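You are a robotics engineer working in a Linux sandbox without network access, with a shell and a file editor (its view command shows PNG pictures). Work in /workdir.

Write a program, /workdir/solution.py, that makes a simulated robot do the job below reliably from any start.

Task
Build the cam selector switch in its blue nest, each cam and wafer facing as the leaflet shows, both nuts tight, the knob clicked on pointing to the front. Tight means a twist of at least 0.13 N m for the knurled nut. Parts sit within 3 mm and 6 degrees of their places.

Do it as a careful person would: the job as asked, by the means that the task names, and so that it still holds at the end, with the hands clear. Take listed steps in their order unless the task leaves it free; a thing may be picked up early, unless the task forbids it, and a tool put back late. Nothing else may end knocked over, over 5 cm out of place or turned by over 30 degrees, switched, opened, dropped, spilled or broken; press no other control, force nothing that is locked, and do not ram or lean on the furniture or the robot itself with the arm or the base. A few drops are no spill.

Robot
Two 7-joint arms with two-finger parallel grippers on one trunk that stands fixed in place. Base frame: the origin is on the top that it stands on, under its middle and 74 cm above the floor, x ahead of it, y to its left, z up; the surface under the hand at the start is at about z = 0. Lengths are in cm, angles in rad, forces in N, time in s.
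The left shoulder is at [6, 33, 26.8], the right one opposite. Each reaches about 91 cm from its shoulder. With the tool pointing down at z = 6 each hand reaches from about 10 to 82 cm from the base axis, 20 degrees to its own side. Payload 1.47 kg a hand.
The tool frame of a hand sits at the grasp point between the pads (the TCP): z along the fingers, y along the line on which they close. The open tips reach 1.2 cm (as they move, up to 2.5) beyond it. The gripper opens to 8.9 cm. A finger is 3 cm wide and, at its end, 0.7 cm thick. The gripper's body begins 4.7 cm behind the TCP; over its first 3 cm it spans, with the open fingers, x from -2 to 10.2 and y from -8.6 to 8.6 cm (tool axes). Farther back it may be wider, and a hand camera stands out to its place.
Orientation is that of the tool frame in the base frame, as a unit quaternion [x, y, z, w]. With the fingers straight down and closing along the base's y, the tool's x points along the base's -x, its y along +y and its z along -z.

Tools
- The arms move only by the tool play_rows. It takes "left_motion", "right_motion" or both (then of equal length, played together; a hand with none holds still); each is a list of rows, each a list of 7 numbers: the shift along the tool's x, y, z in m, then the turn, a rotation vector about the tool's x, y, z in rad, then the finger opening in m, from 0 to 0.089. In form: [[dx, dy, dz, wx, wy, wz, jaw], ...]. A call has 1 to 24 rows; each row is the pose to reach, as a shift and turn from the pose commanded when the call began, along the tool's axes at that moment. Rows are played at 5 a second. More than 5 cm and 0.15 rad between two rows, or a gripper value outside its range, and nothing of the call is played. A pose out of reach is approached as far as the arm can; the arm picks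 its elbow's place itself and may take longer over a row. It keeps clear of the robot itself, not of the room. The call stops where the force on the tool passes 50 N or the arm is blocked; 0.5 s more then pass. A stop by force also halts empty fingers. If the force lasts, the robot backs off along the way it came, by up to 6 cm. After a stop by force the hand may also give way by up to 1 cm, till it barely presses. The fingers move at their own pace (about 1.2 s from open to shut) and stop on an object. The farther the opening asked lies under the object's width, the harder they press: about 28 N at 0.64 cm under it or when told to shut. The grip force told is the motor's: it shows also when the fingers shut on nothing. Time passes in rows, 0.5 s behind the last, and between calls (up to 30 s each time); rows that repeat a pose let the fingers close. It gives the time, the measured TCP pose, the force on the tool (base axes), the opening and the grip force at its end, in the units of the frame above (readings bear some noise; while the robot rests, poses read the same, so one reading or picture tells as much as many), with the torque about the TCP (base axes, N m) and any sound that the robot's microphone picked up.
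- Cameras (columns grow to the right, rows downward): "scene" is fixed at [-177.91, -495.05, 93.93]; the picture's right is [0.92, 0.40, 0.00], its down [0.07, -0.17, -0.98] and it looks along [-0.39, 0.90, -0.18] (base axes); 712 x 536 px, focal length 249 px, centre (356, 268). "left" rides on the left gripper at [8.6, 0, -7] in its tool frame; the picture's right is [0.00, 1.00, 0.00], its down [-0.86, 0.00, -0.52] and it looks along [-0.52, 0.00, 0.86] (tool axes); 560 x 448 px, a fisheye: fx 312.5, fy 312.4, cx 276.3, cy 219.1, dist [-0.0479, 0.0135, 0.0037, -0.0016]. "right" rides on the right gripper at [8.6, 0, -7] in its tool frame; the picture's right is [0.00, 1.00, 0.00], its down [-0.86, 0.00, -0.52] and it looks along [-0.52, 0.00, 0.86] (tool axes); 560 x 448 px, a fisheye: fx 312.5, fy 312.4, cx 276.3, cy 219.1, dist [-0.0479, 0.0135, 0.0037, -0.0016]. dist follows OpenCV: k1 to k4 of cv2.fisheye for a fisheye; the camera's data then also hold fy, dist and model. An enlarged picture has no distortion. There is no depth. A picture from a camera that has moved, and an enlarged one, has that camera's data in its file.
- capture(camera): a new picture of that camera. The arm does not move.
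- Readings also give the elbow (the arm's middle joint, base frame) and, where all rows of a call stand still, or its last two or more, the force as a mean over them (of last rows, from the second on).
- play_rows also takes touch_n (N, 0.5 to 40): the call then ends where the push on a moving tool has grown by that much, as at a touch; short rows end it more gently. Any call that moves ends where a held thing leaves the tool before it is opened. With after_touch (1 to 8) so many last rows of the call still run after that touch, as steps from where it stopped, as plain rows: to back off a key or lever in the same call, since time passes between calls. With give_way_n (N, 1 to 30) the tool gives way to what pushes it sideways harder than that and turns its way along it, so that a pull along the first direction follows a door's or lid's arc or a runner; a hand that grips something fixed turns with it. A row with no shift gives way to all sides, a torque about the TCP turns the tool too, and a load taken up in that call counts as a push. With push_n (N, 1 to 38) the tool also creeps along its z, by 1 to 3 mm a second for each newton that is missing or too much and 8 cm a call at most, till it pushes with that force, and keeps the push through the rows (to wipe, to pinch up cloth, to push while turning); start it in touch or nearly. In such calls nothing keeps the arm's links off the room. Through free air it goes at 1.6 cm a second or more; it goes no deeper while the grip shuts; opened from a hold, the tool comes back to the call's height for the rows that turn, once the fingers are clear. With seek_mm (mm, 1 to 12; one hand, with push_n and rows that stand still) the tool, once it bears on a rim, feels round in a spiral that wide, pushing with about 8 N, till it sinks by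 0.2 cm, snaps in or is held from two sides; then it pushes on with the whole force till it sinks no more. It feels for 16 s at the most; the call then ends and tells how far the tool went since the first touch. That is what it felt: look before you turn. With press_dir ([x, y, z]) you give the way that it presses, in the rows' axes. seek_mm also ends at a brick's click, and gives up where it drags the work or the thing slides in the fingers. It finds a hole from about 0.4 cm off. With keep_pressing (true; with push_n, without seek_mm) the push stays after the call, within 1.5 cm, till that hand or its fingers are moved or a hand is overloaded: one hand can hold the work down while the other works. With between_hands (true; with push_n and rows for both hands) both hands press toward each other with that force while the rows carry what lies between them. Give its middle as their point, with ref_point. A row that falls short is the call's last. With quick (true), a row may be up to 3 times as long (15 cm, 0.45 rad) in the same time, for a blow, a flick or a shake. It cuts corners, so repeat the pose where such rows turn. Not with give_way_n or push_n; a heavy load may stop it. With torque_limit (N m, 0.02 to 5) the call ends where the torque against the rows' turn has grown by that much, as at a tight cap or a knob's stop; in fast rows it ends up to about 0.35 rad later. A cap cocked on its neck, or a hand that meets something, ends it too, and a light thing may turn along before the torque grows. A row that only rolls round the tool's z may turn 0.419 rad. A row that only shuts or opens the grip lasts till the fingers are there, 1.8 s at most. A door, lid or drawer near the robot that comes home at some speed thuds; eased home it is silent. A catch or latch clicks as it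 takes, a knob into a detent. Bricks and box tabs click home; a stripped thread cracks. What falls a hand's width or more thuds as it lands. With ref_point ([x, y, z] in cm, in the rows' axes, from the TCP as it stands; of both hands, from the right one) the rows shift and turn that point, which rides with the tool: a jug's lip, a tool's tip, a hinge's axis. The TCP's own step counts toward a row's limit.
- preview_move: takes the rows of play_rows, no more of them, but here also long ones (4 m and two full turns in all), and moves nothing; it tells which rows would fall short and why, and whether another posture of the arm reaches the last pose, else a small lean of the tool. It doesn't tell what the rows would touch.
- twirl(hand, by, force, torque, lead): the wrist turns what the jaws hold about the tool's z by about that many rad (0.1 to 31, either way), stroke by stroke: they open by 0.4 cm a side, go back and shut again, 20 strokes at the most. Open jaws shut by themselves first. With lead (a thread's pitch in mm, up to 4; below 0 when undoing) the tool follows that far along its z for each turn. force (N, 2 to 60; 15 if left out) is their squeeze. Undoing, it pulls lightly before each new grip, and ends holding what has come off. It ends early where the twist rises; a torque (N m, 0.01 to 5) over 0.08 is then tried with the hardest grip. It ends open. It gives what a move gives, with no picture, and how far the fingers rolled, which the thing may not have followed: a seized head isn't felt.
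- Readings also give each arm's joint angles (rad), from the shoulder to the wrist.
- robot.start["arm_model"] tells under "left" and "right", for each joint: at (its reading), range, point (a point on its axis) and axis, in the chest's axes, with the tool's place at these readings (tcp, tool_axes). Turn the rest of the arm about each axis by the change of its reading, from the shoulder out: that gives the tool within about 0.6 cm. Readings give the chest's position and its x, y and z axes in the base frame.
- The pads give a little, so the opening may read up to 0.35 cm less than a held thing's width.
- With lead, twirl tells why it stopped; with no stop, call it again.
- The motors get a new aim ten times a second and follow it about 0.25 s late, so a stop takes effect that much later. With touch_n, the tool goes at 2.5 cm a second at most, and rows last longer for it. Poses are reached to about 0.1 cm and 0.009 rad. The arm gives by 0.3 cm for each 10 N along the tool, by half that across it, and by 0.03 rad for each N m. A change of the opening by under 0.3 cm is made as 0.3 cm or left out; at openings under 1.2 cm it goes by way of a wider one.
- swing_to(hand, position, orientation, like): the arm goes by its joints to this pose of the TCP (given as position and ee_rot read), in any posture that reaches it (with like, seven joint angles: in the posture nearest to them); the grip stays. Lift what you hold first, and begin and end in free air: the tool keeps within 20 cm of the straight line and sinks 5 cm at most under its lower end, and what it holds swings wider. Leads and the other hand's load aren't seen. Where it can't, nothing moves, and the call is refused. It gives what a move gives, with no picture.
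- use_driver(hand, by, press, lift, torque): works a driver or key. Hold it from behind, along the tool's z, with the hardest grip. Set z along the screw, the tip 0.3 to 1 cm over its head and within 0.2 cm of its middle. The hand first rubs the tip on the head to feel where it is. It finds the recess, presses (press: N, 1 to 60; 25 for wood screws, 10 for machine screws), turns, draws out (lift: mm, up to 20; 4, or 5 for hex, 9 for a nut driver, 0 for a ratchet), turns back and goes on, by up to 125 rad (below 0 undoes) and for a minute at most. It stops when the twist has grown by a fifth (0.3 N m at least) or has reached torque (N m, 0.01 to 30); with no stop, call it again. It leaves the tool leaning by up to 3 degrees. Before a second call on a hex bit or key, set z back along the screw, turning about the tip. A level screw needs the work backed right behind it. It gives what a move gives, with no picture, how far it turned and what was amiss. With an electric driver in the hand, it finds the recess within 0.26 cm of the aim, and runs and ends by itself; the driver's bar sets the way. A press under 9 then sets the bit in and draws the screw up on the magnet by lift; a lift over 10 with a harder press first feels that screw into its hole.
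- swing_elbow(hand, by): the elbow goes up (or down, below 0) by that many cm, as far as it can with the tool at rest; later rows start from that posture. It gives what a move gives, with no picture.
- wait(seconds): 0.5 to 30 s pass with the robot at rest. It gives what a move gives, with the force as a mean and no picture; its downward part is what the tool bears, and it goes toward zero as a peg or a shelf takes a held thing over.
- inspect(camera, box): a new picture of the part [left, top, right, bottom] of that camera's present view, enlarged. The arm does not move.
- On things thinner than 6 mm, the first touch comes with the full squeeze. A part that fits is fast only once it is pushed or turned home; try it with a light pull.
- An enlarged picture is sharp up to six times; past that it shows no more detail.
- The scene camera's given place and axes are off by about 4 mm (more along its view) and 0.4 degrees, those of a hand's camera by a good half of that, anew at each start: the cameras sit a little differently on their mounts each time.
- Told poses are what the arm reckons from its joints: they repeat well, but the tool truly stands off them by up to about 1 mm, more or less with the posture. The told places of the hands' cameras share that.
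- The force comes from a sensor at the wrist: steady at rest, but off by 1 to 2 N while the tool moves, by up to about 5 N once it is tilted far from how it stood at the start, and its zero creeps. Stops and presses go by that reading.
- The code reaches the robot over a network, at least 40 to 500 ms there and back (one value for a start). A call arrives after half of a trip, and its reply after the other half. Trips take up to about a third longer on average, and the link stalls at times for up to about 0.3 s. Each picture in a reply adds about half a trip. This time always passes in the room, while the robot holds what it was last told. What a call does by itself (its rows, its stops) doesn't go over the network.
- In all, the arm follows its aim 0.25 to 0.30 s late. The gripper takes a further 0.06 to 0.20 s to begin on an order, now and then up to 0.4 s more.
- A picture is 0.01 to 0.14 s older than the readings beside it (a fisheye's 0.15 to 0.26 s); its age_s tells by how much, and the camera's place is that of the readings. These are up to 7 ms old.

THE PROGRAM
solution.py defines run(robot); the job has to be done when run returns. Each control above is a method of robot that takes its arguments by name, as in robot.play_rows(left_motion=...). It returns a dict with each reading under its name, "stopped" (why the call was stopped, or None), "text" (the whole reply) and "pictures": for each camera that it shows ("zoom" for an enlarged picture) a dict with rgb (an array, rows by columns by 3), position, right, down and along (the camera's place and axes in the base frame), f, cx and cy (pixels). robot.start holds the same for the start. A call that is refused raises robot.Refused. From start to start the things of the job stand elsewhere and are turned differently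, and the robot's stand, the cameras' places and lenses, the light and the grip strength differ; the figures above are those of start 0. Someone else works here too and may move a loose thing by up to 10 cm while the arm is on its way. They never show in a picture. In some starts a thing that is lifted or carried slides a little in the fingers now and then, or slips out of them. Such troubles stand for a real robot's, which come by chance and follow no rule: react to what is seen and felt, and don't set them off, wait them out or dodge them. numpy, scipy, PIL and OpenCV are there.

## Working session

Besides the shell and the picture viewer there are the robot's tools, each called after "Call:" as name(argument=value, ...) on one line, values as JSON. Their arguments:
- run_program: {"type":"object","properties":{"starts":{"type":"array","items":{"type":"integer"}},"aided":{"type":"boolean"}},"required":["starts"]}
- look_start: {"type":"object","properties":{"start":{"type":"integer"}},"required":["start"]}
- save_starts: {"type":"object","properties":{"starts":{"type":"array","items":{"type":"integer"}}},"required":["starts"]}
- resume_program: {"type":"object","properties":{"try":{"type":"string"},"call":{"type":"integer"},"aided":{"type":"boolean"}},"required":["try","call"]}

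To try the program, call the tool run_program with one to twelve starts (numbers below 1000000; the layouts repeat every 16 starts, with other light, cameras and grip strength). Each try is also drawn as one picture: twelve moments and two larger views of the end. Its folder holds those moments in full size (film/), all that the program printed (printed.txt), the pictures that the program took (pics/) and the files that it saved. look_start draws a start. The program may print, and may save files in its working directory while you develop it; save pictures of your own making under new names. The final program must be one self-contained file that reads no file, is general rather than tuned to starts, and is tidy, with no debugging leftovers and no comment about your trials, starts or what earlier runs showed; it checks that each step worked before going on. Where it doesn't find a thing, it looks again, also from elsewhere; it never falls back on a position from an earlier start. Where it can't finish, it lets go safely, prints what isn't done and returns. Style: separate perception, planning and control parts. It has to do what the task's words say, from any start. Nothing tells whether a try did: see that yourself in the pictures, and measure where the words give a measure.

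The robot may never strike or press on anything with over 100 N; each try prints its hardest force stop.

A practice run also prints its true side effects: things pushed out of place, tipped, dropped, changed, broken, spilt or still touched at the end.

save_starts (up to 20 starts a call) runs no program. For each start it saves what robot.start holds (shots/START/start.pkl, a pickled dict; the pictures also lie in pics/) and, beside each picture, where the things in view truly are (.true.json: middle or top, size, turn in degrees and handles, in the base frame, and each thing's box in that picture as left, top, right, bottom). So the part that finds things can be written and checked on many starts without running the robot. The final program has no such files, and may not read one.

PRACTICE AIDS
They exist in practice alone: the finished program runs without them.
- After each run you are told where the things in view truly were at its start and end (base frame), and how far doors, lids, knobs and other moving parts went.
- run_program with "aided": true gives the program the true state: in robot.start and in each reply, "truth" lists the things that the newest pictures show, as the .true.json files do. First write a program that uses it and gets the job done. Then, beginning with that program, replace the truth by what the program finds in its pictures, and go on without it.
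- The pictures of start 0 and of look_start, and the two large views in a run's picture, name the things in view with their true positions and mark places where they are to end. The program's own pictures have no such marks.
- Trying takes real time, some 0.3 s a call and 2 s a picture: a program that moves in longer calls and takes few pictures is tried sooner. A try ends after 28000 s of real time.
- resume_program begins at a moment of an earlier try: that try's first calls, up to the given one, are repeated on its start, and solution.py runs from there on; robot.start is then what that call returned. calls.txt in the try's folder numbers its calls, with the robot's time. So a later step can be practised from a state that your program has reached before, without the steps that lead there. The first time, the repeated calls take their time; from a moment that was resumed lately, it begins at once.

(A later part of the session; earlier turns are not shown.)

```bash
cd /workdir/dev/src; cat 32_plan.py 40_arm.py
```

```text
@dataclass
class Step:
    """One picture of the leaflet: a part and its seat, in the frame of the nest (the base) or of the base."""
    name: str
    seat: np.ndarray
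    turns: int = 1             # in how many yaws round the circle it may go on


PLATE_SEAT = DECK_TOP + 4 * LAYER
STEPS = [Step("base", level(z=NEST_TOP))]
for layer, (colour, lobe) in enumerate([("red", -0.5), ("yellow", 1.0), ("blue", 0.5), ("green", 0.0)]):
    STEPS += [Step(f"{colour} cam", level(z=DECK_TOP + layer * LAYER, yaw=lobe * np.pi)),
              Step("wafer", level(z=DECK_TOP + layer * LAYER))]
STEPS += [Step("plate", level(z=PLATE_SEAT), 2),
          *[Step("nut", level(i * STUD_X, 0, PLATE_SEAT + PLATE_THICKNESS), 4) for i in SIDES],
          Step("knob", level(z=PLATE_SEAT + 1.56))]

TRANSIT = 20.0                 # the TCP's height between places


@dataclass(eq=False)
class Grasp:
    hold: np.ndarray           # the tool's pose in the part's frame
    width: float
    lean: float
    cost: float

    @property
    def opening(self):
        return min(max(self.width + 1.0, 2.0), WIDEST)

    @property
    def release(self):
        return min(max(self.width + 0.5, 1.6), WIDEST)


# By kind, the grips: their yaws in degrees, the band of heights where the pads may bear, and a cost.
# At yaw 0 the fingers close along the part's y.
GRIPS = {"base": [((0,), SHAFT_TOP - 2.8, SHAFT_TOP - 0.3, 0), ((90,), STUD_TOP, SHAFT_TOP - 0.3, 3)],
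         "cam": [((-30, -22.5, -7.5, 7.5, 22.5, 30), 0, CAM_HEIGHT, 0), ((90,), 0, CAM_HEIGHT, 4)],
         "wafer": [((0,), 0, LAYER, 0), ((90,), 0, LAYER, 5)],
         "plate": [((0,), 0, 0.83, 0), ((75, 90, 105), PLATE_THICKNESS + 0.05, 1.42, 3)],
         "nut": [(range(0, 180, 30), 0.15, NUT_HEIGHT, 0)],
         "knob": [((90,), 0.4, KNOB_HEIGHT, 0), ((40, 65, 115, 140), 0.4, KNOB_HEIGHT, 0.6)]}


def grasps_of(kind):
    """The ways to take a kind of part, upright or leaning, in the middle of the pads or off it."""
    grasps = []
    for yaws, floor, top, cost in GRIPS[kind]:
        for yaw in np.radians([degrees + half for degrees in yaws for half in (0, 180)]):
            points = SHAPES[kind].cloud @ rot_z(yaw)
            across = points[(np.abs(points[:, 0]) < 1.5) & (points[:, 2] > floor), 1]
            width, middle = np.ptp(across), (across.min() + across.max()) / 2
            for lean, shift, tips in itertools.product(np.arange(-5, 7) / 10, (0, 0.45, -0.45, 0.9, -0.9), (0.2, 0.4)):
                height = floor + tips + 1.5 * abs(np.sin(lean)) - shift * np.sin(lean)
                hold = (level(yaw=yaw) @ level(0, middle, height) @ DOWN @ frame(rotation=rot_y(-lean))
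                        @ level(-shift, 0, -tip_reach(width)))
                if top - height > 0.3:
                    risk = 6 * max(0, 0.8 - (top - height)) + 2 * tips + 15 * abs(lean) + 3 * abs(shift)
                    grasps.append(Grasp(hold, width, lean, cost + risk))
    return sorted(grasps, key=lambda grasp: grasp.cost)


GRASPS = {kind: grasps_of(kind) for kind in GRIPS}


def backed(tool, distance):
    return tool @ level(z=-distance)


def at_transit(tool):
    """The tool drawn back along its own axis to the height for travelling."""
    return backed(tool, max(0.0, TRANSIT - tool[2, 3]) / max(-tool[2, 2], 0.5))


class Room:
    """The space that the gripper takes as it comes in along its axis and closes or opens."""

    def __init__(self, width, opening):
        fingers = np.c_[finger_boxes(width), finger_boxes(opening)].reshape(-1, 2, 3, 2)
        others = np.reshape([PALM, CAMERA_BOX, WRIST_BOX], (-1, 3, 2))
        self.low = np.r_[fingers.min((1, 3)), others.min(2)]
        self.high = np.r_[fingers.max((1, 3)), others.max(2)]
        self.low[:, 2] = -22.0
        self.corners = np.array([corner for low, high in zip(self.low, self.high)
                                 for corner in itertools.product(*zip(low, high))])

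    def _gaps(self, points):
        outside = np.maximum(self.low - points[:, None], points[:, None] - self.high)
        return (np.linalg.norm(np.maximum(outside, 0), axis=2) + np.minimum(outside.max(2), 0)).min(1)

    def _distance(self, tool, thing):
        gap = min(self._gaps(apply(inverse(tool) @ thing.pose, thing.shape.cloud)).min(),
                  thing.shape.distance(apply(inverse(thing.pose) @ tool, self.corners)).min())
        return gap - 1.0 * (thing.kind == "leaflet")

    def nearest(self, tool, things):
        """The least distance to the bench and the things, and the thing at that distance."""
        rough = self._gaps(apply(inverse(tool), [apply(thing.pose, thing.shape.middle) for thing in things]))
        gaps = [(self._distance(tool, thing), thing) for thing, gap in zip(things, rough) if gap < thing.shape.extent + 1.5]
        return min(gaps + [(apply(tool, self.corners)[:, 2].min() + 0.25, None)], key=lambda gap: gap[0])


def release_height(room, tool, things):
    """How far above its pose the tool has to stay to let go clear of the things, and the gap it then has."""
    for lift in np.arange(0, 1.01, 0.1):
        gap = room.nearest(raised(tool, lift), things)[0]
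        if gap > 0.12:
            return lift, gap
    return None, 0.0


@dataclass
class Transfer:
    hand: str
    part: Thing
    grasp: Grasp
    target: np.ndarray
    cost: float


class Planner:
    """Chooses the arm, the grasp and the way for each move of a part."""

    def __init__(self, scene, arms):
        self.scene, self.arms = scene, arms
        self.failed = []       # (hand, tool pose) where an arm did not get on

    def site_cost(self, arm, tools, near, spins=False):
        """The cost of working at the last of the tool poses, and the posture for the first."""
        cost = 0.0
        for hand, tool in self.failed:
            if hand == arm.hand and apart(tool, tools[-1]) < 3:
                cost += 1.5 + 12 * (np.abs(tool - tools[-1])[:3, :3].max() < 0.08)
        for strain, posture in arm.kinematics.site_postures(tools, near):
            rolled = np.c_[np.tile(posture[:6], (13, 1)), np.linspace(-3, 3, 13)]
            if not spins or arm.kinematics.clearance(rolled).min() > 1:
                return cost + strain, posture
        return np.inf, None

    def transfer(self, part, targets, dearest=70.0, steepest=1.0, spins=False):
        """The best way to bring the part to one of the target poses, or None; spins asks for room to roll there."""
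        others, best = self.scene.besides(part), Transfer(None, part, None, None, dearest)
        for grasp in GRASPS[part.kind]:
            if grasp.cost > best.cost - 2:
                break
            if abs(grasp.lean) > steepest:
                continue
            pick = part.pose @ grasp.hold
            starts = [(arm, *self.site_cost(arm, [at_transit(pick), pick], arm.joints)) for arm in self.arms]
            starts = [(arm, grasp.cost + cost + 0.7 * arm.parked, posture) for arm, cost, posture in starts]
            if min(cost for _, cost, _ in starts) > best.cost - 1:
                continue
            gap = Room(grasp.width, grasp.opening).nearest(pick, others)[0]
            for target in targets if gap > 0.08 else ():
                place = target @ grasp.hold
                lift, last_gap = release_height(Room(grasp.width, grasp.release), place, others)
                for arm, cost, posture in starts if lift is not None else ():
                    cost += 12 * (max(0, 0.4 - gap) + max(0, 0.4 - last_gap)) + 5 * lift
                    if cost < best.cost:
                        cost += self.site_cost(arm, [raised(place, TRANSIT - place[2, 3]), place], posture, spins)[0]
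                    if cost < best.cost:
                        best = Transfer(arm.hand, part, grasp, target, cost)
        return best if best.hand else None

    def free_places(self, part, near):
        """Poses for the part on open spots of the bench that both suit the arms and are near a pose."""
        points = at_height(np.mgrid[18:42:1.5, -48:48.1:1.5].reshape(2, -1).T, 0.1)
        berths = {"pillar": 15.5 - part.shape.radius, "pole": 4, "leaflet": 3, "base": 3}
        room = np.min([thing.shape.distance(apply(inverse(flattened(thing.pose)), points) * (1, 1, 0) + (0, 0, 0.1))
                       - berths.get(thing.kind, 0) for thing in self.scene.besides(part)], axis=0) - part.shape.radius
        cost = 10 * np.maximum(4 - room, 0) + np.linalg.norm(points[:, :2] - near[:2, 3], axis=1)
        places = []
        for _ in range(2):
            spot = points[cost.argmin()]
            places += [level(*spot[:2], 0, yaw_of(near) + k * np.pi / 4) for k in (0, 1, -1, 2, -2, 3, -3, 4)]
            cost += 100 * (np.linalg.norm(points - spot, axis=1) < 10)
        return places

    def set_down_places(self, arm):
        """The poses in which the arm can set its load on the bench; the best come first."""
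        rated = []
        for place in self.free_places(arm.load, arm.tool @ inverse(arm.hold)):
            tool = place @ arm.hold
            if Room(arm.grasp.width, arm.grasp.release).nearest(tool, self.scene.things)[0] > 0.1:
                rated.append((self.site_cost(arm, [at_transit(tool), tool], arm.joints)[0], place))
        return [place for cost, place in sorted(rated, key=lambda pair: pair[0]) if cost < np.inf]

    def lying_on(self, part, target):
        """The loose things that take the room which the part needs at its target."""
        return [thing for thing in self.scene.loose if thing is not part and apart(thing.pose, target) < 12
                and part.shape.distance(apply(inverse(target) @ thing.pose, thing.shape.cloud)).min() < 0.3]

    def in_the_way(self, part):
        """The loose things that keep the fingers from the part."""
        nearest = [Room(grasp.width, grasp.opening).nearest(part.pose @ grasp.hold, self.scene.besides(part))
                   for grasp in GRASPS[part.kind][:24]]
        return list(dict.fromkeys(thing for gap, thing in nearest if gap < 0.1 and thing in self.scene.loose))


# ======================================================================================
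# Control
# ======================================================================================


class Trouble(Exception):
    """A step did not work."""


class Arm:
    """Moves one arm and takes its camera's pictures."""

    def __init__(self, robot, hand):
        self.robot, self.hand, self.side = robot, hand, 1 if hand == "left" else -1
        self.kinematics = Kinematics(robot.start, hand)
        self.lens = robot.start["pictures"][hand]
        self.correction = np.eye(4)
        self.parked = False
        self.load = self.grasp = None      # the thing in the fingers, and how it was taken
        self.hold = None                   # the tool's pose in that thing's frame, as last measured
        self._read(robot.start)
        self.aim, self.jaw = self.tool, min(self.opening, WIDEST)

    def _read(self, reply):
        def own(name):
            return reply[f"{self.hand}_{name}"]

        self.reply = reply
        self.tool = frame(own("position"), Rotation.from_quat(own("ee_rot")).as_matrix())
        self.joints, self.force = np.array(own("joint angles")), np.array(own("force"))
        self.opening = own("finger_gap")

    def _rows(self, goal, step):
        six = untwist(inverse(self.aim) @ goal)
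        count = max(1, int(np.ceil(max(np.linalg.norm(six[:3]) / step, np.linalg.norm(six[3:]) / 0.12))))
        return [six * (k + 1) / count for k in range(count)]

    def _motion(self, rows):
        return {f"{self.hand}_motion": [[*map(float, np.r_[row[:3] / 100, row[3:]]), self.jaw / 100] for row in rows]}

    def _settle_aim(self, goal):
        """Keeps the commanded pose as the reference, unless the tool ended somewhere else."""
        miss = untwist(inverse(goal) @ self.tool)
        arrived = not self.reply["stopped"] and np.linalg.norm(miss[:3]) < 0.6 and np.linalg.norm(miss[3:]) < 0.03
        log('    ', self.hand[0], 't %.1f' % self.reply['clock'], show(self.tool), 'miss', miss[:3], 'F', self.force, 'gap', self.opening, self.reply['stopped'] or '', self.reply['text'][self.reply['text'].find('sound'):][:80] if 'sound' in self.reply['text'] else '')  # DBG
        self.aim = goal if arrived else self.tool
        return arrived

    def move(self, goal, step=3.0, rest=0, **options):
        """Goes in a straight line, so many cm a row; tells whether the goal was reached."""
        while True:
            rows = self._rows(goal, step)
            last = len(rows) + rest <= 24
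            rows = rows + rows[-1:] * rest if last else rows[:min(24, len(rows) - 1)]
            end = self.aim @ twist(rows[-1])
            self._read(self.robot.play_rows(**self._motion(rows), **options))
            arrived = self._settle_aim(end)
            if last or not arrived:
                return arrived

    def can_move(self, goals):
        """Whether straight moves through the goals stay in reach and clear of the robot itself."""
        rows = [untwist(inverse(self.aim) @ goal) for goal in goals]
        text = self.robot.preview_move(**self._motion(rows))["text"]
        if "every row is in reach" not in text: log('     preview', text[:300])  # DBG
        return "every row is in reach" in text

    def swing(self, goal, joints):
        self.parked = False
        try:
            self._read(self.robot.swing_to(
                hand=self.hand, position=goal[:3, 3].tolist(), like=list(map(float, joints)),
                orientation=Rotation.from_matrix(goal[:3, :3]).as_quat().tolist()))
        except self.robot.Refused:
            log('     swing refused', show(goal), joints)  # DBG
            return False
        log('     swing', joints, 'off', np.abs(joints - self.joints).max().round(2))  # DBG
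        return self._settle_aim(goal)

    def _routes(self, goal, posture, things):
        """Chains of clear swings to the posture: straight there, or by way of poses higher up and at the side."""
        outline = Room(0, self.opening).corners
        if self.load:
            outline = np.r_[outline, apply(inverse(self.hold), self.load.shape.corners)]

        def clear(start, end):
            return swing_is_clear(self.kinematics, start, end, outline, things)

        if clear(self.joints, posture):
            yield [(goal, posture)]
        ways = [raised(self.aim, 10), raised(goal, 10), self.rest_pose, level(28, 15 * self.side, 34, np.pi) @ DOWN]
        stops = [(way, joints) for way in ways for _, joints in self.kinematics.site_postures([way], posture)]
        firsts = [stop for stop in stops if clear(self.joints, stop[1])]
        lasts = [stop for stop in stops if clear(stop[1], posture)]
        chains = [[a] if a is b else [a, b] for a in firsts for b in lasts if a is b or clear(a[1], b[1])]
        chains.sort(key=lambda chain: len(chain) + np.abs(np.diff([self.joints, *(j for _, j in chain), posture], axis=0)).sum())
        if chains:
            yield chains[0] + [(goal, posture)]

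    def travel(self, goals, things):
        """Swings to the first pose, in a posture from which straight moves lead on through the others."""
        for _, posture in self.kinematics.site_postures(goals, self.joints):
            for route in self._routes(goals[0], posture, things):
                if all(self.swing(*stop) for stop in route):
                    if len(goals) == 1 or self.can_move(goals[1:]):
                        return True
                    break
                if self.reply["stopped"]:
                    return False
        return False

    @property
    def rest_pose(self):
        return level(12, 78 * self.side, 30, np.pi + 1.4 * self.side) @ DOWN

    def rise(self, height=TRANSIT):
        """Draws the hand back along its axis to that height."""
        if self.aim[2, 3] < height - 0.5:
            self.move(backed(self.aim, (height - self.aim[2, 3]) / max(-self.aim[2, 2], 0.5)))

    def set_jaw(self, opening):
        self.jaw = float(np.clip(opening, 0, WIDEST))
        self.move(self.aim, rest=2)

    def twirl(self, angle, **options):
        self._read(self.robot.twirl(hand=self.hand, by=angle, **options))
        log('     twirl', self.reply['text'][:700].replace('\n', ' | '))  # DBG
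        self.aim, self.jaw = self.tool, self.opening
        return self.reply["text"]

    def picture_from(self, data):
        return Picture(data, self.tool, self.opening, self.correction)

    def look(self):
        return self.picture_from(self.robot.capture(camera=self.hand)["pictures"][self.hand])

    def zoom(self, points, border):
        """An enlarged picture of the square round these points."""
        local = apply(inverse(self.tool @ CAMERA_MOUNT @ self.correction), points)
        pixels = lens_pixels(self.lens, local)
        size = np.array(self.lens["rgb"].shape[1::-1])
        half = np.ptp(pixels, axis=0).max() / 2 + border * self.lens["f"] / np.linalg.norm(local.mean(0))
        half = np.clip(half, 45, size.min() / 2 - 1)
        middle = np.clip((pixels.min(0) + pixels.max(0)) / 2, half, size - 1 - half)
        corners = [int(round(v)) for v in (*(middle - half), *(middle + half))]
        return self.picture_from(self.robot.inspect(camera=self.hand, box=corners)["pictures"]["zoom"])
```

```bash
cd /workdir/dev/src; cat 50_job.py; cat /tmp/t.py; cat ../env.py; cat ../exp4.py
```

```text
class Job:
    """Surveys the bench and carries out the leaflet's steps."""

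    STATIONS = [(38, 47, np.pi), (24, 47, np.pi - 0.5), (24, 10, np.pi), (38, 16, 0.1)]

    def __init__(self, robot):
        self.arms = {hand: Arm(robot, hand) for hand in ("left", "right")}
        self.scene = Scene([arm.kinematics.shoulder for arm in self.arms.values()])
        self.planner = Planner(self.scene, list(self.arms.values()))

    # ---- moving about and looking

    def go(self, arm, goals):
        """Travels to the first of the poses, with the other arm out of the way."""
        for other in self.arms.values():
            if other is not arm:
                self.park(other)
        arm.rise()
        return arm.travel(goals, self.scene.things)

    def park(self, arm):
        if not arm.parked:
            arm.rise()
            arm.parked = arm.travel([arm.rest_pose], self.scene.things)

    def survey(self, shift=0.0):
        """Pictures of the whole bench, by arm."""
        pictures = {arm: [] for arm in self.arms.values()}
        for arm in sorted(pictures, key=lambda arm: arm.parked):
            arm.set_jaw(WIDEST)
            for x, y, yaw in self.STATIONS:
                if self.go(arm, [level(x - abs(shift), (y + shift) * arm.side, 31, yaw * arm.side) @ DOWN]):
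                    arm.move(arm.aim)
                    pictures[arm].append(arm.look())
        return pictures

    def calibrate(self, arm):
        """Finds how the camera sits on its mount, by rolling the hand over the nest."""
        nest = self.scene.named("nest")[0]
        outward = nest.pose[:2, 3] - arm.kinematics.shoulder[:2]
        high = level(*nest.pose[:2, 3], TRANSIT - 1, np.arctan2(outward[1], outward[0]) + np.pi) @ DOWN
        if not self.go(arm, [high, raised(high, -11)]):
            return False
        views = []
        for sink, rolls in ((0, (0, -1.6, 1.6)), (11, (1.6, -1.6))):
            arm.move(raised(arm.aim, -sink))
            views.append([])
            for roll in rolls:
                if abs(roll - arm.joints[6]) > 0.3:
                    turn = (roll - arm.joints[6]) * arm.kinematics.senses[6]
                    arm.swing(arm.aim @ level(yaw=turn), np.r_[arm.joints[:6], roll])
                arm.move(arm.aim)
                views[-1].append(arm.zoom(apply(nest.pose, nest.shape.corners), 0.8))
        correction, fit = fit_camera(*views, nest.pose)
        log('calibrated', arm.hand, untwist(correction), show(fit.pose), fit.share)  # DBG
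        if fit.share > 0.7:
            arm.correction, nest.pose = correction, fit.pose
        return fit.share > 0.7

    def prepare(self):
        pictures = {arm: [arm.picture_from(arm.lens)] for arm in self.arms.values()}
        for arm in self.arms.values():
            arm.rise(30)
        for shift in (0, 5, -5):
            for arm, new in self.survey(shift).items():
                pictures[arm] += new
            if self.scene.find_furniture(sum(pictures.values(), [])):
                break
        else:
            raise Trouble("the nest or the leaflet was not found")
        for arm in sorted(pictures, key=lambda arm: arm.parked):
            if not (self.calibrate(arm) or self.calibrate(arm)):
                raise Trouble(f"the {arm.hand} camera could not be calibrated")
            for picture in pictures[arm]:
                picture.pose = picture.told @ arm.correction
        self.scene.find_parts(sum(pictures.values(), []))

    def look_around(self, arm, place):
        """Finds the parts near a place anew, from two sides."""
        x, y = place[:2, 3]
        arm.rise()
        arm.set_jaw(WIDEST)
        pictures = [arm.look()]
        outward = np.arctan2(*(place[:2, 3] - arm.kinematics.shoulder[:2])[::-1])
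        for turn in (1.0, -1.0):
            if self.go(arm, [level(x, y, TRANSIT + 4, outward + np.pi + turn) @ DOWN]):
                arm.move(arm.aim)
                pictures.append(arm.look())
        self.scene.find_parts(pictures, (x - 18, x + 18, y - 18, y + 18))

    def loose_parts(self, name):
        """The loose parts of that name; if none is known, the bench is searched again."""
        for shift in (0, 5, -5):
            parts = [thing for thing in self.scene.loose if thing.name == name]
            if parts:
                return parts
            self.scene.find_parts(sum(self.survey(shift).values(), []))
        raise Trouble(f"no {name} was found")

    # ---- picking up and putting down

    def pick(self, plan):
        arm, part, grasp = self.arms[plan.hand], plan.part, plan.grasp
        log('PICK', part.name, plan.hand, show(part.pose), 'hold', show(grasp.hold @ DOWN), 'cost %.1f' % plan.cost)  # DBG
        tool, others = part.pose @ grasp.hold, self.scene.besides(part)
        if not self.go(arm, [at_transit(tool), tool]):
            self.planner.failed.append((arm.hand, tool))
            raise Trouble(f"the {arm.hand} arm did not get to the {part.name}")
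        arm.jaw = grasp.opening
        arm.move(backed(tool, 3.5), rest=2)
        picture = arm.zoom(apply(part.pose, part.shape.corners), 1.0)
        fit = fit_lying([picture], part, bodies(others, part.pose, 12))
        log('  lying', show(fit.pose), 'share %.2f' % fit.share); snap('pick', picture, [(part.shape, fit.pose)])  # DBG
        if fit.share < 0.65:
            self.scene.loose.remove(part)
            self.look_around(arm, part.pose)
            raise Trouble(f"the {part.name} is no longer where it was")
        turned, part.pose = abs(wrap(yaw_of(fit.pose) - yaw_of(part.pose))), fit.pose
        tool = part.pose @ grasp.hold
        if turned > 0.4 or Room(grasp.width, grasp.opening).nearest(tool, others)[0] < 0:
            raise Trouble(f"the {part.name} needs another grasp")
        arm.move(backed(tool, 2.5))
        if not arm.move(tool, step=0.3, touch_n=5):
            self.look_around(arm, part.pose)
            raise Trouble(f"the fingers met something beside the {part.name}")
        arm.set_jaw(0)
        if abs(arm.opening + 0.15 - grasp.width) > 0.35:
            arm.set_jaw(grasp.opening)
            self.look_around(arm, part.pose)
            raise Trouble(f"the fingers missed the {part.name}")
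        arm.load, arm.hold, arm.grasp = part, inverse(part.pose) @ arm.tool, grasp
        arm.hold[:3, 3] -= arm.hold[:3, 1] * (arm.hold[:3, 1] @ (arm.hold[:3, 3] - grasp.hold[:3, 3]))
        self.scene.loose.remove(part)
        arm.move(raised(arm.aim, 1.5), step=0.5)
        self.check_load(arm)
        arm.rise()
        self.check_load(arm)
        return arm

    def check_load(self, arm):
        if arm.opening < arm.grasp.width - 0.5 or arm.opening < 0.2:
            part, arm.load = arm.load, None
            print('DBG slipped', part.name, show(arm.tool), arm.reply['stopped'])
            self.look_around(arm, arm.tool)
            raise Trouble(f"the {part.name} slipped out of the fingers")

    def measure_load(self, arm, picture):
        fit = fit_held(picture, arm.load, arm.hold, bodies(self.scene.built))
        log('  held', 'share %.2f' % fit.share, 'change', untwist(arm.hold @ inverse(picture.tool) @ fit.pose), 'dev', fit.deviations)  # DBG
        if fit.share < 0.6:
            snap('heldbad', picture, [(arm.load.shape, fit.pose)])  # DBG
            raise Trouble(f"the {arm.load.name} is not seen in the fingers")
        arm.hold = inverse(fit.pose) @ picture.tool
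        return fit.pose

    def let_go(self, arm):
        part, arm.load = arm.load, None
        part.pose = arm.tool @ inverse(arm.hold)
        arm.set_jaw(arm.grasp.release)
        return part

    def put_down(self, arm, target):
        """Sets the held part on the bench."""
        tool = target @ arm.hold
        arrived = self.go(arm, [at_transit(tool), tool])
        self.check_load(arm)
        if not arrived:
            return False
        arm.move(raised(tool, 3), rest=2)
        self.check_load(arm)
        try:
            self.measure_load(arm, arm.zoom(apply(arm.tool @ inverse(arm.hold), arm.load.shape.corners), 1.0))
        except Trouble:
            pass
        arm.move(raised(target @ arm.hold, -0.1), step=0.2, touch_n=3)
        self.scene.loose.append(self.let_go(arm))
        arm.rise()
        return True

    def make_reachable(self, part):
        """Moves the part, or a thing in its way, to an open spot."""
        for thing in [part] + self.planner.in_the_way(part):
            plan = self.planner.transfer(thing, self.planner.free_places(thing, thing.pose))
            if plan:
                self.put_down(self.pick(plan), plan.target)
                return
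        raise Trouble(f"the {part.name} is out of reach")

    # ---- building

    def line_up(self, arm, anchor, seat, height):
        """Holds the part at that height over its seat and measures both; returns the seat's pose."""
        part = arm.load
        over = raised(anchor.pose @ seat, height) @ arm.hold
        arrived = self.go(arm, [raised(over, max(2.0, TRANSIT - over[2, 3])), over, raised(over, 1 - height)])
        self.check_load(arm)
        if not arrived:
            raise Trouble(f"the {arm.hand} arm did not get to the nest")
        for _ in range(3):
            arm.move(over, rest=2)
            self.check_load(arm)
            wanted = apply(anchor.pose, anchor.shape.corners[anchor.shape.corners[:, 2] > anchor.shape.high[2] - 3])
            picture = arm.zoom(np.r_[wanted, apply(arm.tool @ inverse(arm.hold), part.shape.corners)], 0.6)
            held = self.measure_load(arm, picture)
            others = bodies(self.scene.built[1:]) + [(part.shape, held)]
            fit = fit_pose([picture], anchor.shape, anchor.pose, (0.15, 0.15, 0.08, 0.005, 0.005, 0.02), 0.4, others,
                           (0, 0, anchor.shape.high[2]))
            log('  anchor', show(fit.pose), 'share %.2f' % fit.share, 'dev', fit.deviations); snap('over', picture, [(part.shape, held), (anchor.shape, fit.pose)], others)  # DBG
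            if fit.share > 0.6:
                if self.scene.built:
                    self.scene.move_switch(fit.pose)
                anchor.pose = fit.pose
            last, over = over, raised(anchor.pose @ seat, height) @ arm.hold
            change = untwist(inverse(last) @ over)
            if fit.share > 0.6 and np.linalg.norm(change[:3]) < 0.5 and np.linalg.norm(change[3:]) < 0.06:
                return anchor.pose @ seat
        raise Trouble(f"the {part.name} could not be lined up")

    def slide_on(self, arm, target, first, last):
        """Lowers the part to its seat; it may catch between the heights first and last above that."""
        goal, axis = target @ arm.hold, target[:3, 2]

        def above(height):
            return frame(axis * height) @ goal

        lift = release_height(Room(arm.grasp.width, arm.grasp.release), goal, self.scene.things)[0]
        log('  lift', lift)  # DBG
        if lift is None:
            raise Trouble(f"there is no room to let go of the {arm.load.name}")
        arm.move(above(first + 0.5), step=1.0)
        if arm.move(above(max(last - 0.6, lift)), step=0.1, touch_n=4):
            arm.move(above(lift), step=0.3, touch_n=7)
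        left = (arm.tool[:3, 3] - goal[:3, 3]) @ axis
        log('  left %.2f' % left, 'side', (arm.tool[:3, 3] - above(left)[:3, 3]))  # DBG
        self.check_load(arm)
        return left < lift + 0.25

    def screw_on(self, arm, target):
        goal = target @ arm.hold
        entry = STUD_TOP - PLATE_SEAT - PLATE_THICKNESS
        arm.move(raised(goal, entry + 0.5), step=1.0)
        arm.move(raised(goal, 0.2), step=0.08, touch_n=3)
        log('  nut left %.2f' % (arm.tool[2, 3] - goal[2, 3]))  # DBG
        snap('nut', arm.zoom(apply(target, arm.load.shape.corners), 3), [])  # DBG
        for _ in range(5):
            text = arm.twirl(31, lead=0.8, torque=0.2)
            log('  nut left %.2f' % (arm.tool[2, 3] - goal[2, 3]), show(arm.tool))  # DBG
            if arm.tool[2, 3] - goal[2, 3] < 0.15 or 'tight' in text:
                break
        snap('nut', arm.zoom(apply(target, arm.load.shape.corners), 3), [])  # DBG
        return True

    def press_on(self, arm, target):
        goal = target @ arm.hold
        entry = SHAFT_TOP - PLATE_SEAT - 1.42
        arm.move(raised(goal, entry + 0.5), step=1.0)
        arm.move(raised(goal, -0.5), step=0.1, touch_n=5)
        log('  knob left %.2f' % (arm.tool[2, 3] - goal[2, 3]))  # DBG
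        for force in (15, 25, 36):
            arm.move(arm.aim, rest=12, push_n=force)
            log('  knob left %.2f' % (arm.tool[2, 3] - goal[2, 3]), arm.reply['text'])  # DBG
        return True

    def check_seat(self, arm, part, target):
        """Whether the part that was just let go sits where it belongs."""
        arm.move(raised(arm.aim, max(4.0, NEST_TOP + SHAFT_TOP + 3.5 - arm.aim[2, 3])))
        arm.jaw = WIDEST
        arm.move(arm.aim, rest=2)
        picture = arm.zoom(apply(target, part.shape.corners), 1.0)
        turn = 0.06 * (part.kind != "nut")
        fit = fit_pose([picture], part.shape, target, (0.1, 0.1, 0.3, 0.01, 0.01, turn), 0.5, bodies(self.scene.built))
        off = untwist(inverse(target) @ fit.pose)
        log('  seated', 'share %.2f' % fit.share, off); snap('seat', picture, [(part.shape, fit.pose)], bodies(self.scene.built))  # DBG
        part.pose = flattened(fit.pose) if part.kind == "base" else target
        return fit.share > 0.6 and np.linalg.norm(off[:3]) < 0.3 and abs(off[5]) < 0.1

    def build_in(self, step):
        """One try at a step; tells whether it is done."""
        anchor = self.scene.built[0] if self.scene.built else self.scene.named("nest")[0]
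        targets = [anchor.pose @ step.seat @ level(yaw=2 * np.pi * k / step.turns) for k in range(step.turns)]
        parts = sorted(self.loose_parts(step.name), key=lambda part: apart(part.pose, anchor.pose))
        plan = next(filter(None, (self.planner.transfer(part, targets, steepest=0.25) for part in parts)), None)
        if plan is None:
            self.make_reachable(parts[0])
            return False
        seat, kind = inverse(anchor.pose) @ plan.target, plan.part.kind
        first, last = {"base": (2.4, 2.4), "wafer": (STUD_TOP, STUD_TOP), "plate": (SHAFT_TOP, STUD_TOP),
                       "nut": (STUD_TOP, STUD_TOP)}.get(kind, (SHAFT_TOP, SHAFT_TOP)) - seat[2, 3]
        arm = self.pick(plan)
        target = self.line_up(arm, anchor, seat, (SHAFT_TOP - seat[2, 3] if kind == "wafer" else first) + 1.5)
        if kind == "nut":
            seated = self.screw_on(arm, target)
        elif kind == "knob":
            seated = self.press_on(arm, target)
        else:
            seated = self.slide_on(arm, target, first, last)
        if not seated:
            raise Trouble(f"the {step.name} did not go on")
        part = self.let_go(arm)
        seated = self.check_seat(arm, part, target)
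        self.scene.built.append(part)
        print('DBG', step.name, 'seated' if seated else 'NOT SEATED', '%.0f s' % arm.reply['clock'])
        return True

    def recover(self):
        """Frees the hands after a step went wrong."""
        for arm in self.arms.values():
            if arm.load:
                arm.move(raised(arm.aim, max(0.0, TRANSIT - arm.aim[2, 3])), step=1.0)
                near = arm.tool @ inverse(arm.hold)
                any(self.put_down(arm, place) for place in self.planner.free_places(arm.load, near))

    def run(self):
        self.prepare()
        for step in STEPS:
            for _ in range(8):
                try:
                    if self.build_in(step):
                        break
                except Trouble as trouble:
                    print(f"Trying again: {trouble}.")
                    log(f"TROUBLE {trouble}")  # DBG
                    self.recover()
            else:
                raise Trouble(f"the {step.name} is not built in")
        for arm in self.arms.values():
            self.park(arm)


def run(robot):
    try:
        Job(robot).run()
    except Trouble as trouble:
        print(f"Not finished: {trouble}.")
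exec(open('/workdir/dev/env.py').read())
import time, sys
start=_pk.load(open('/workdir/shots/0/start.pkl','rb'))
class A: pass
arms=[]
for h in ('left','right'):
    a=A(); a.hand=h; a.kinematics=Kinematics(start,h); a.joints=np.array(start[h+'_joint angles']); a.parked=False; arms.append(a)
def scene(s):
    sc=Scene([a.kinematics.shoulder for a in arms]); sc.fixed=[]
    for n,k,p,f in _pk.load(open('/workdir/dev/scene%d.pkl'%s,'rb')):
        if k=='pillar' and abs(p[1,3])<1: n=k='pole'
        if k=='plate' and p[2,3]<0: p=level(*p[:2,3],0,yaw_of(p))
        (sc.fixed if f else sc.loose).append(Thing(n,k,p))
    for t in sc.loose:
        if tilt_of(t.pose)<0.06: t.pose=level(*t.pose[:2,3],t.pose[2,3]*(t.kind=='plate'),yaw_of(t.pose))
    return sc
if __name__=='__main__':
  for s in map(int,sys.argv[1:]):
    sc=scene(s); P=Planner(sc,arms); print('start',s)
    for step in STEPS:
        anchor=sc.built[0] if sc.built else sc.named('nest')[0]
        targets=[anchor.pose@step.seat@level(yaw=2*np.pi*k/step.turns) for k in range(step.turns)]
        part=sorted([t for t in sc.loose if t.name==step.name], key=lambda p: apart(p.pose,anchor.pose))[0]
        nut=part.kind=='nut'
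        t=time.time(); plan=P.transfer(part,targets,14,0.0 if nut else 0.25,nut); tag=''
        on=P.lying_on(part,targets[0])
        if on: print('   lying on', [t.name for t in on])
        if plan is None:
            plan=P.transfer(part,P.free_places(part,part.pose)); tag='RELOCATE'
        if plan:
            g=plan.grasp; lift=release_height(Room(g.width,g.release),plan.target@g.hold,sc.besides(part))
            if plan.cost>11 or tag or time.time()-t>6: print('  %-10s %s %s cost %.1f lean %.1f gcost %.1f yaw %.0f lift %.1f gap %.2f  %.1fs'%(step.name,tag,plan.hand,plan.cost,g.lean,g.cost,np.degrees(yaw_of(g.hold@DOWN)),*lift,time.time()-t), part.pose[:2,3].round(1))
        else: print('  ',step.name,'NO PLAN',[t.name for t in P.in_the_way(part)], part.pose[:2,3].round(1), '%.1fs'%(time.time()-t))
        sc.loose.remove(part); part.pose=targets[0]; sc.built.append(part)
import glob, json
for _f in sorted(glob.glob('/workdir/dev/src/*.py')) + ['/workdir/dev/dbg.py']:
    exec(compile(open(_f).read(), _f, 'exec'))
LOG = open('log.txt', 'w')
def log(*a): print(*a, file=LOG, flush=True)
def goto(arm, tools):
    for c, q in arm.kinematics.site_postures(tools, arm.joints):
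        if arm.swing(tools[0], q):
            return True
    log('cannot go', arm.hand, tools[0][:3,3]); return False
def run(robot):
    arms = {h: Arm(robot, h) for h in ('left', 'right')}
    def park(a):
        s = 1 if a.hand == 'left' else -1
        goto(a, [level(18, 60 * s, 30, np.pi + s * 1.1) @ DOWN])
    for a in arms.values():
        if a.tool[2, 3] < 29: a.move(raised(a.aim, 30 - a.tool[2, 3]))
        a.set_jaw(3.3)
        park(a)
    seen = set(); data = []
    for h, a in arms.items():
        for az in (1.2, 0.3):
            def pose(r, lean, rel):
                # rel = 0: camera away from the pillar; the tool's back leans toward its own +x by lean
                return level(6, -33, 0, az) @ level(r, 0, 0.5, rel + np.pi) @ DOWN @ frame(rotation=rot_y(-lean)) @ level(z=-2.5)
            for lean, rel in [(0, 0), (0, .8), (0, 1.57), (0, 2.4), (0, 3.14), (0, -.8), (0, -1.57), (.2, 0), (.35, 0), (.5, 0), (.65, 0), (.35, .5), (.35, -.5), (.5, .5), (.5, -.5), (.5, 1.0), (.5, -1.0), (-.35, 3.14), (-.6, 3.14)]:
                if not goto(a, [raised(pose(22, lean, rel), 17), pose(22, lean, rel), pose(11, lean, rel)]):
                    if not goto(a, [raised(pose(22, lean, rel), 17), pose(22, lean, rel)]): continue
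                lo, hi = 5.0, 21.0
                for k in range(6):
                    r = (lo + hi) / 2
                    text = robot.preview_move(**a._motion([untwist(inverse(a.aim) @ g) for g in (pose(22, lean, rel), pose(r, lean, rel))]))['text']
                    if 'every row is in reach' in text: hi = r
                    else: lo = r; why = text
                log(h, az, lean, rel, 'r %.2f' % hi, a.joints.round(2), '|', why[:330].replace('\n', ' '))
                data.append((h, az, lean, rel, hi, pose(hi, lean, rel), a.joints))
        park(a)
    _pk.dump(data, open('pillar.pkl', 'wb'))
```

```bash
cd /workdir; tail -n 90 solution.py; ls runs; ls runs/019*; cat runs/019*/log.txt | tail -n 60
```

```text
    """Level distance between two poses."""
    return np.linalg.norm(a[:2, 3] - b[:2, 3])


def unit(vectors):
    return vectors / np.maximum(np.linalg.norm(vectors, axis=-1, keepdims=True), 1e-9)


DOWN = frame(rotation=np.diag([-1.0, 1.0, -1.0]))  # tool pointing down, its camera toward -x


import pickle as _pk
np.set_printoptions(precision=3, suppress=True, linewidth=160)
def keep(pic, name, **extra):
    _pk.dump(dict(data=pic.data, tool=pic.tool, opening=pic.opening, correction=inverse(pic.told) @ pic.pose, **extra), open(name + '.pkl', 'wb'))
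def load(name):
    d = _pk.load(open(name, 'rb')); p = Picture(d['data'], d['tool'], d['opening'], d['correction']); p.extra = d; return p
def overlay(pic, items, others=(), scale=1):
    im = cv2.resize(pic.data['rgb'][:, :, ::-1].copy(), None, fx=scale, fy=scale, interpolation=cv2.INTER_CUBIC)
    for k, (shape, pose) in enumerate(items):
        pts, px, n = edge_samples(pic, shape, pose, others)
        for u in px:
            cv2.circle(im, tuple(((u + 0.5) * scale * 16 - 8).round().astype(int)), 14, [(255, 0, 255), (0, 255, 255), (255, 255, 0)][k % 3], -1, cv2.LINE_AA, 4)
    return im
def tile(ims, cols, path):
    h = max(i.shape[0] for i in ims); w = max(i.shape[1] for i in ims)
    W = np.zeros((h * ((len(ims) + cols - 1) // cols), w * cols, 3), np.uint8)
    for k, i in enumerate(ims): W[k // cols * h:k // cols * h + i.shape[0], k % cols * w:k % cols * w + i.shape[1]] = i
    cv2.imwrite(path, W)
def show(pose):
    if pose[2, 2] < -0.3: pose = pose @ DOWN
    return '[%.3f %.3f %.3f | yaw %.2f tilt %.2f %.2f]' % (*pose[:3, 3], np.degrees(yaw_of(pose)), np.degrees(pose[0, 2]), np.degrees(pose[1, 2]))
import os as _os
_LOG = open('log.txt', 'w') if not _os.path.exists('/workdir/dev/env.py') or _os.getcwd() != '/workdir' else None
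def log(*a):
    if _LOG: print(*a, file=_LOG, flush=True)
_SNAPS = [0]
def snap(name, pic, items, others=()):
    _SNAPS[0] += 1; name = 's%03d_%s' % (_SNAPS[0], name); log('     snap', name)
    oth = [o for o in others if not any(o[1] is i[1] for i in items)]
    im = cv2.resize(pic.data['rgb'][:, :, ::-1].copy(), None, fx=1, fy=1)
    for k, (shape, pose) in enumerate(items):
        pts, px, n = edge_samples(pic, shape, pose, [o for o in others if o[1] is not pose])
        for u in px: cv2.circle(im, tuple((u * 16).round().astype(int)), 14, [(255, 0, 255), (0, 255, 255), (255, 255, 0)][k % 3], -1, cv2.LINE_AA, 4)
    cv2.imwrite(name + '.jpg', im, [cv2.IMWRITE_JPEG_QUALITY, 92])
    nm = {id(v): k for k, v in SHAPES.items()}
    keep(pic, name, items=[(nm[id(s)], p) for s, p in items], others=[(nm[id(s)], p) for s, p in others])
def run(robot):
    H = 'left'
    def rd(r):
        return frame(r[H + '_position'], Rotation.from_quat(r[H + '_ee_rot']).as_matrix())
    def pr(tag, r):
        extra = [l for l in r['text'].split('\n') if l.startswith('heard')]
        print(tag, 't %.1f' % r['clock'], show(rd(r)), 'j7 %.2f' % r[H + '_joint angles'][6], 'F', r[H + '_force'], 'M', r[H + '_moment'], 'gap', r[H + '_finger_gap'], r[H + '_grasp_force'], (r['stopped'] or '')[:200], extra)
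    r = robot.start
    pr('start', r)
    sense = np.sign(r['arm_model'][H]['axis'][0][2]); print('sense', sense, r['arm_model'][H]['range'][6])
    def rows(sixes, jaw, **o):
        return robot.play_rows(**{H + '_motion': [[*map(float, np.r_[np.array(s[:3]) / 100, s[3:]]), jaw / 100] for s in sixes]}, **o)
    # straighten about the nut
    t = rd(r); tip = apply(t, (0, 0, 2.3))
    up = level(*tip[:2], t[2, 3], yaw_of(t @ DOWN)) @ DOWN
    r = rows([np.zeros(6)] * 2, 2.4); pr('open', r)
    r = rows([untwist(inverse(t) @ up)] * 2, 2.4); pr('straight', r)
    for k in range(9):
        back = -2.75 - r[H + '_joint angles'][6] * sense
        n = int(np.ceil(abs(back) / 0.41))
        r = rows([[0, 0, 0, 0, 0, back * (i + 1) / n] for i in range(n)], 2.4); 
        r = rows([np.zeros(6)] * 1, 0)
        n = 14
        r = rows([[0, 0, 0.08 * 5.5 / 6.283 * (i + 1) / n, 0, 0, 5.5 * (i + 1) / n] for i in range(n)], 0, torque_limit=0.08); 
        if r['stopped']:
            print(r['stopped'])
            def truth(full=False):
                c = robot.capture(camera=H)
                if full: print([t for t in c['truth'] if 'nut' in str(t)])
                return [(t.get('name', '')[:6], [v for k, v in t.items() if 'turn' in k]) for t in c['truth'] if any(w in str(t) for w in ('nut', 'thermo', 'plate'))]
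            print(truth(True))
            for rep in range(2):
                r = rows([np.zeros(6)] * 1, 2.4)
                back = -1.5 - r[H + '_joint angles'][6] * sense
                n = int(np.ceil(abs(back) / 0.41))
                r = rows([[0, 0, 0, 0, 0, back * (i + 1) / n] for i in range(n)], 2.4); print('zero', r[H + '_moment'][2], truth())
                r = rows([np.zeros(6)] * 1, 0)
                for m in range(12 - 5 * rep):
                    r = rows([[0, 0, 0, 0, 0, 0.05 * (i + 1)] for i in range(2)], 0); print('  more', r[H + '_moment'][2], truth())
            r = rows([np.zeros(6)] * 2, 2.4); print(truth())
            break
        r = rows([np.zeros(6)] * 1, 2.4)
    r = rows([[0, 0, -2, 0, 0, 0], [0, 0, -4, 0, 0, 0]], 2.4); pr('up', r)
002_start0
003_start0
004_start0
005_start0
006_start0
007_start0
008_start0
009_start0
009_start2
010_start1
010_start3
010_start4
010_start5
010_start6
010_start7
010_start8
011_start10
011_start11
011_start12
011_start13
011_start14
011_start15
011_start9
012_start16
012_start27
012_start28
012_start29
012_start30
013_start0
014_start0
014_start8
015_start0
015_start6
015_start8
015_start9
016_start0
017_start0
018_start0
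019_start0
calls.txt
film
film.png
log.txt
pics
printed.txt
solution.py
```

```bash
cd /workdir; cat dev/exp3.py | head -80; sed -n 1,400p runs/015_start0/log.txt | cut -c1-200 | grep -n -i -A12 "knob" | tail -n 60; cat runs/015_start0/printed.txt
```

```text
LOG = open('log.txt', 'w')
def log(*a): print(*a, file=LOG, flush=True)
def goto(arm, tools):
    for c, q in arm.kinematics.site_postures(tools, arm.joints):
        if arm.swing(tools[0], q):
            return True
    log('cannot go', arm.hand, tools[0][:3,3]); return False
def over(x, y, z, yaw):
    "tool pose with the camera over x,y"
    return level(x, y, z, yaw) @ level(8.6) @ DOWN
def run(robot):
    arms = {h: Arm(robot, h) for h in ('left', 'right')}
    truth = {}
    def note(r):
        for t in r.get('truth', {}).get('things', []) if isinstance(r.get('truth'), dict) else r.get('truth', []): truth[(t['name'], tuple(t['centre']))] = t
    pics = []
    for h, a in arms.items(): pics.append(a.picture_from(a.lens)); keep(pics[-1], 'sv_%s_start' % h)
    note(robot.start)
    def park(a):
        s = 1 if a.hand == 'left' else -1
        if a.tool[2, 3] < 22: a.move(raised(a.aim, 22 - a.tool[2, 3]))
        goto(a, [level(18, 60 * s, 30, np.pi + s * 1.1) @ DOWN])
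    for a in arms.values():
        if a.tool[2, 3] < 29: a.move(raised(a.aim, 30 - a.tool[2, 3]))
        park(a)
    for h, a in arms.items():
        s = 1 if h == 'left' else -1
        for k, (x, y, yaw) in enumerate([(38, 47, np.pi), (24, 47, np.pi-0.5), (24, 10, np.pi), (38, 16, 0.1)]):
            if goto(a, [level(x, y * s, 31, yaw * s) @ DOWN]):
                a.move(a.aim)
                r = robot.capture(camera=h); note(r)
                pics.append(a.picture_from(r['pictures'][h])); keep(pics[-1], 'sv_%s_%d' % (h, k))
        park(a)
    _pk.dump(list(truth.values()), open('truth.pkl', 'wb'))
    nest = Map(pics, NEST_TOP, BENCH).match('nest', 0.3)[0][1]
    if abs(wrap(yaw_of(nest) + np.pi / 2)) > np.pi / 2: nest = nest @ level(yaw=np.pi)
    log('nest', show(nest))
    things = []
    for t in truth.values():
        n = t['name']; kind = [k for k, w in dict(base='thermo', cam=' cam', wafer='wafer', plate='plate', nut='nut', knob='knob', leaflet='leaflet').items() if w in n][0]
        off = dict(base=(0, -0.45), cam=(-0.35, 0), wafer=(0, 0.5)).get(kind, (0, 0))
        if kind != 'leaflet': things.append((kind, level(*t['centre'][:2], 0, np.radians(t['yaw'])) @ level(*off)))
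    B = [p for k, p in things if k == 'base'][0]
    for h, a in arms.items():
        out = np.arctan2(*(nest[:2, 3] - a.kinematics.shoulder[:2])[::-1]) + np.pi
        tool = level(*nest[:2, 3], 18, out) @ DOWN
        if not goto(a, [tool, raised(tool, -9)]): continue
        k = 0; cal = []
        for z, rolls in ((0, (0, -1.6, 1.6)), (-9, (1.6, -1.6))):
            a.move(raised(a.aim, z)); q = a.joints.copy(); now = rolls[0]; here = a.aim
            for roll in rolls:
                if roll != now:
                    a.swing(here @ level(yaw=roll - rolls[0]), q + np.r_[np.zeros(6), (roll - rolls[0]) * a.kinematics.senses[6]])
                a.move(a.aim)
                cal.append(a.zoom(apply(nest, SHAPES['nest'].corners), 0.8)); keep(cal[-1], 'cal_%s_%d' % (h, k), guess=nest); k += 1
        a.correction, fit = fit_camera(cal, nest); log(h, untwist(a.correction), show(fit.pose), fit.share)
        a.move(raised(a.aim, 12))
        done = set()
        for kind, P in sorted(things, key=lambda t: abs(t[1][0, 3] - 30)):
            if kind in done or (P[1, 3] > 0) != (h == 'left') or P[0, 3] > 37: continue
            if kind != 'base' and (apart(P, B) < 16 or np.linalg.norm(P[:2, 3] - a.kinematics.shoulder[:2]) < 20): continue
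            done.add(kind)
            out = np.arctan2(*(P[:2, 3] - a.kinematics.shoulder[:2])[::-1]) + np.pi
            z = 13.5 if kind == 'base' else 5.5
            for k, tool in enumerate([over(*P[:2, 3], z + 2, out + 1.4), level(*P[:2, 3], z, out) @ DOWN, level(*P[:2, 3], z + 3, out - 1.5) @ DOWN, level(*P[:2, 3], z, out + 1.5) @ DOWN]):
                if goto(a, [raised(tool, 22 - tool[2, 3]), tool]):
                    a.move(tool, rest=2)
                    keep(a.zoom(apply(P, SHAPES[kind].corners), 0.8), 'part_%s_%d' % (kind, k), guess=P)
                    a.move(raised(tool, 22 - tool[2, 3]), step=4.5)
        park(a)
82:   candidate knob 0.59 0.92 [25.231 -43.324 0.021 | yaw 45.00 tilt 0.00 0.00]
83-   candidate nut 0.87 0.99 [21.484 -12.876 -0.083 | yaw 0.00 tilt 0.00 0.00]
84-   candidate nut 0.87 1.00 [44.286 -19.515 0.049 | yaw 0.00 tilt 0.00 0.00]
85-PICK base left [14.785 -2.512 0.005 | yaw -31.28 tilt 0.00 0.00] hold [0.000 0.000 10.067 | yaw 180.00 tilt 0.00 0.00] cost 1.8
86-     l t 111.4 [30.480 -2.920 20.020 | yaw 27.41 tilt -0.05 0.22] miss [-0.002  0.074 -0.02 ] F [0.4 0.4 0.1] gap 8.87  
87-     swing [ 0.892 -0.347  0.409  2.444  0.159  1.023  0.65 ] off 0.0
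88-     l t 114.9 [14.790 -2.500 19.990 | yaw 148.68 tilt 0.03 0.11] miss [-0.002 -0.013  0.01 ] F [0.4 0.4 0.3] gap 8.87  
89-     l t 116.6 [14.740 -2.480 13.580 | yaw 148.68 tilt 0.06 0.22] miss [-0.055 -0.004 -0.008] F [0.1 0.6 0.5] gap 2.04  
90-  lying [14.692 -2.613 0.060 | yaw -31.02 tilt 0.00 0.00] share 0.96
91-     snap s001_pick
92-     l t 117.8 [14.680 -2.570 12.620 | yaw 148.68 tilt 0.06 0.22] miss [-0.032 -0.031  0.008] F [0.2 0.  0.1] gap 2.04  
93-     l t 120.2 [14.670 -2.600 10.150 | yaw 148.68 tilt 0.06 0.22] miss [-0.026  0.    -0.022] F [0.2 0.  0.5] gap 2.04  
94-     l t 122.0 [14.670 -2.570 10.110 | yaw 148.68 tilt 0.06 0.22] miss [-0.041 -0.026  0.018] F [0.1 0.3 0.4] gap 0.59  
DBG base seated 138 s
DBG red cam seated 184 s
DBG wafer seated 224 s
DBG yellow cam seated 261 s
Trying again: the right arm did not get to the wafer.
Trying again: the left arm did not get to the wafer.
Trying again: the left arm did not get to the wafer.
Trying again: the right arm did not get to the wafer.
DBG wafer seated 314 s
Trying again: the right arm did not get to the blue cam.
DBG blue cam seated 364 s
Trying again: the left arm did not get to the wafer.
DBG wafer seated 397 s
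DBG green cam seated 434 s
DBG wafer seated 466 s
DBG plate seated 503 s
DBG nut seated 710 s
DBG nut seated 916 s
Trying again: the right arm did not get to the knob.
DBG knob seated 975 s
```

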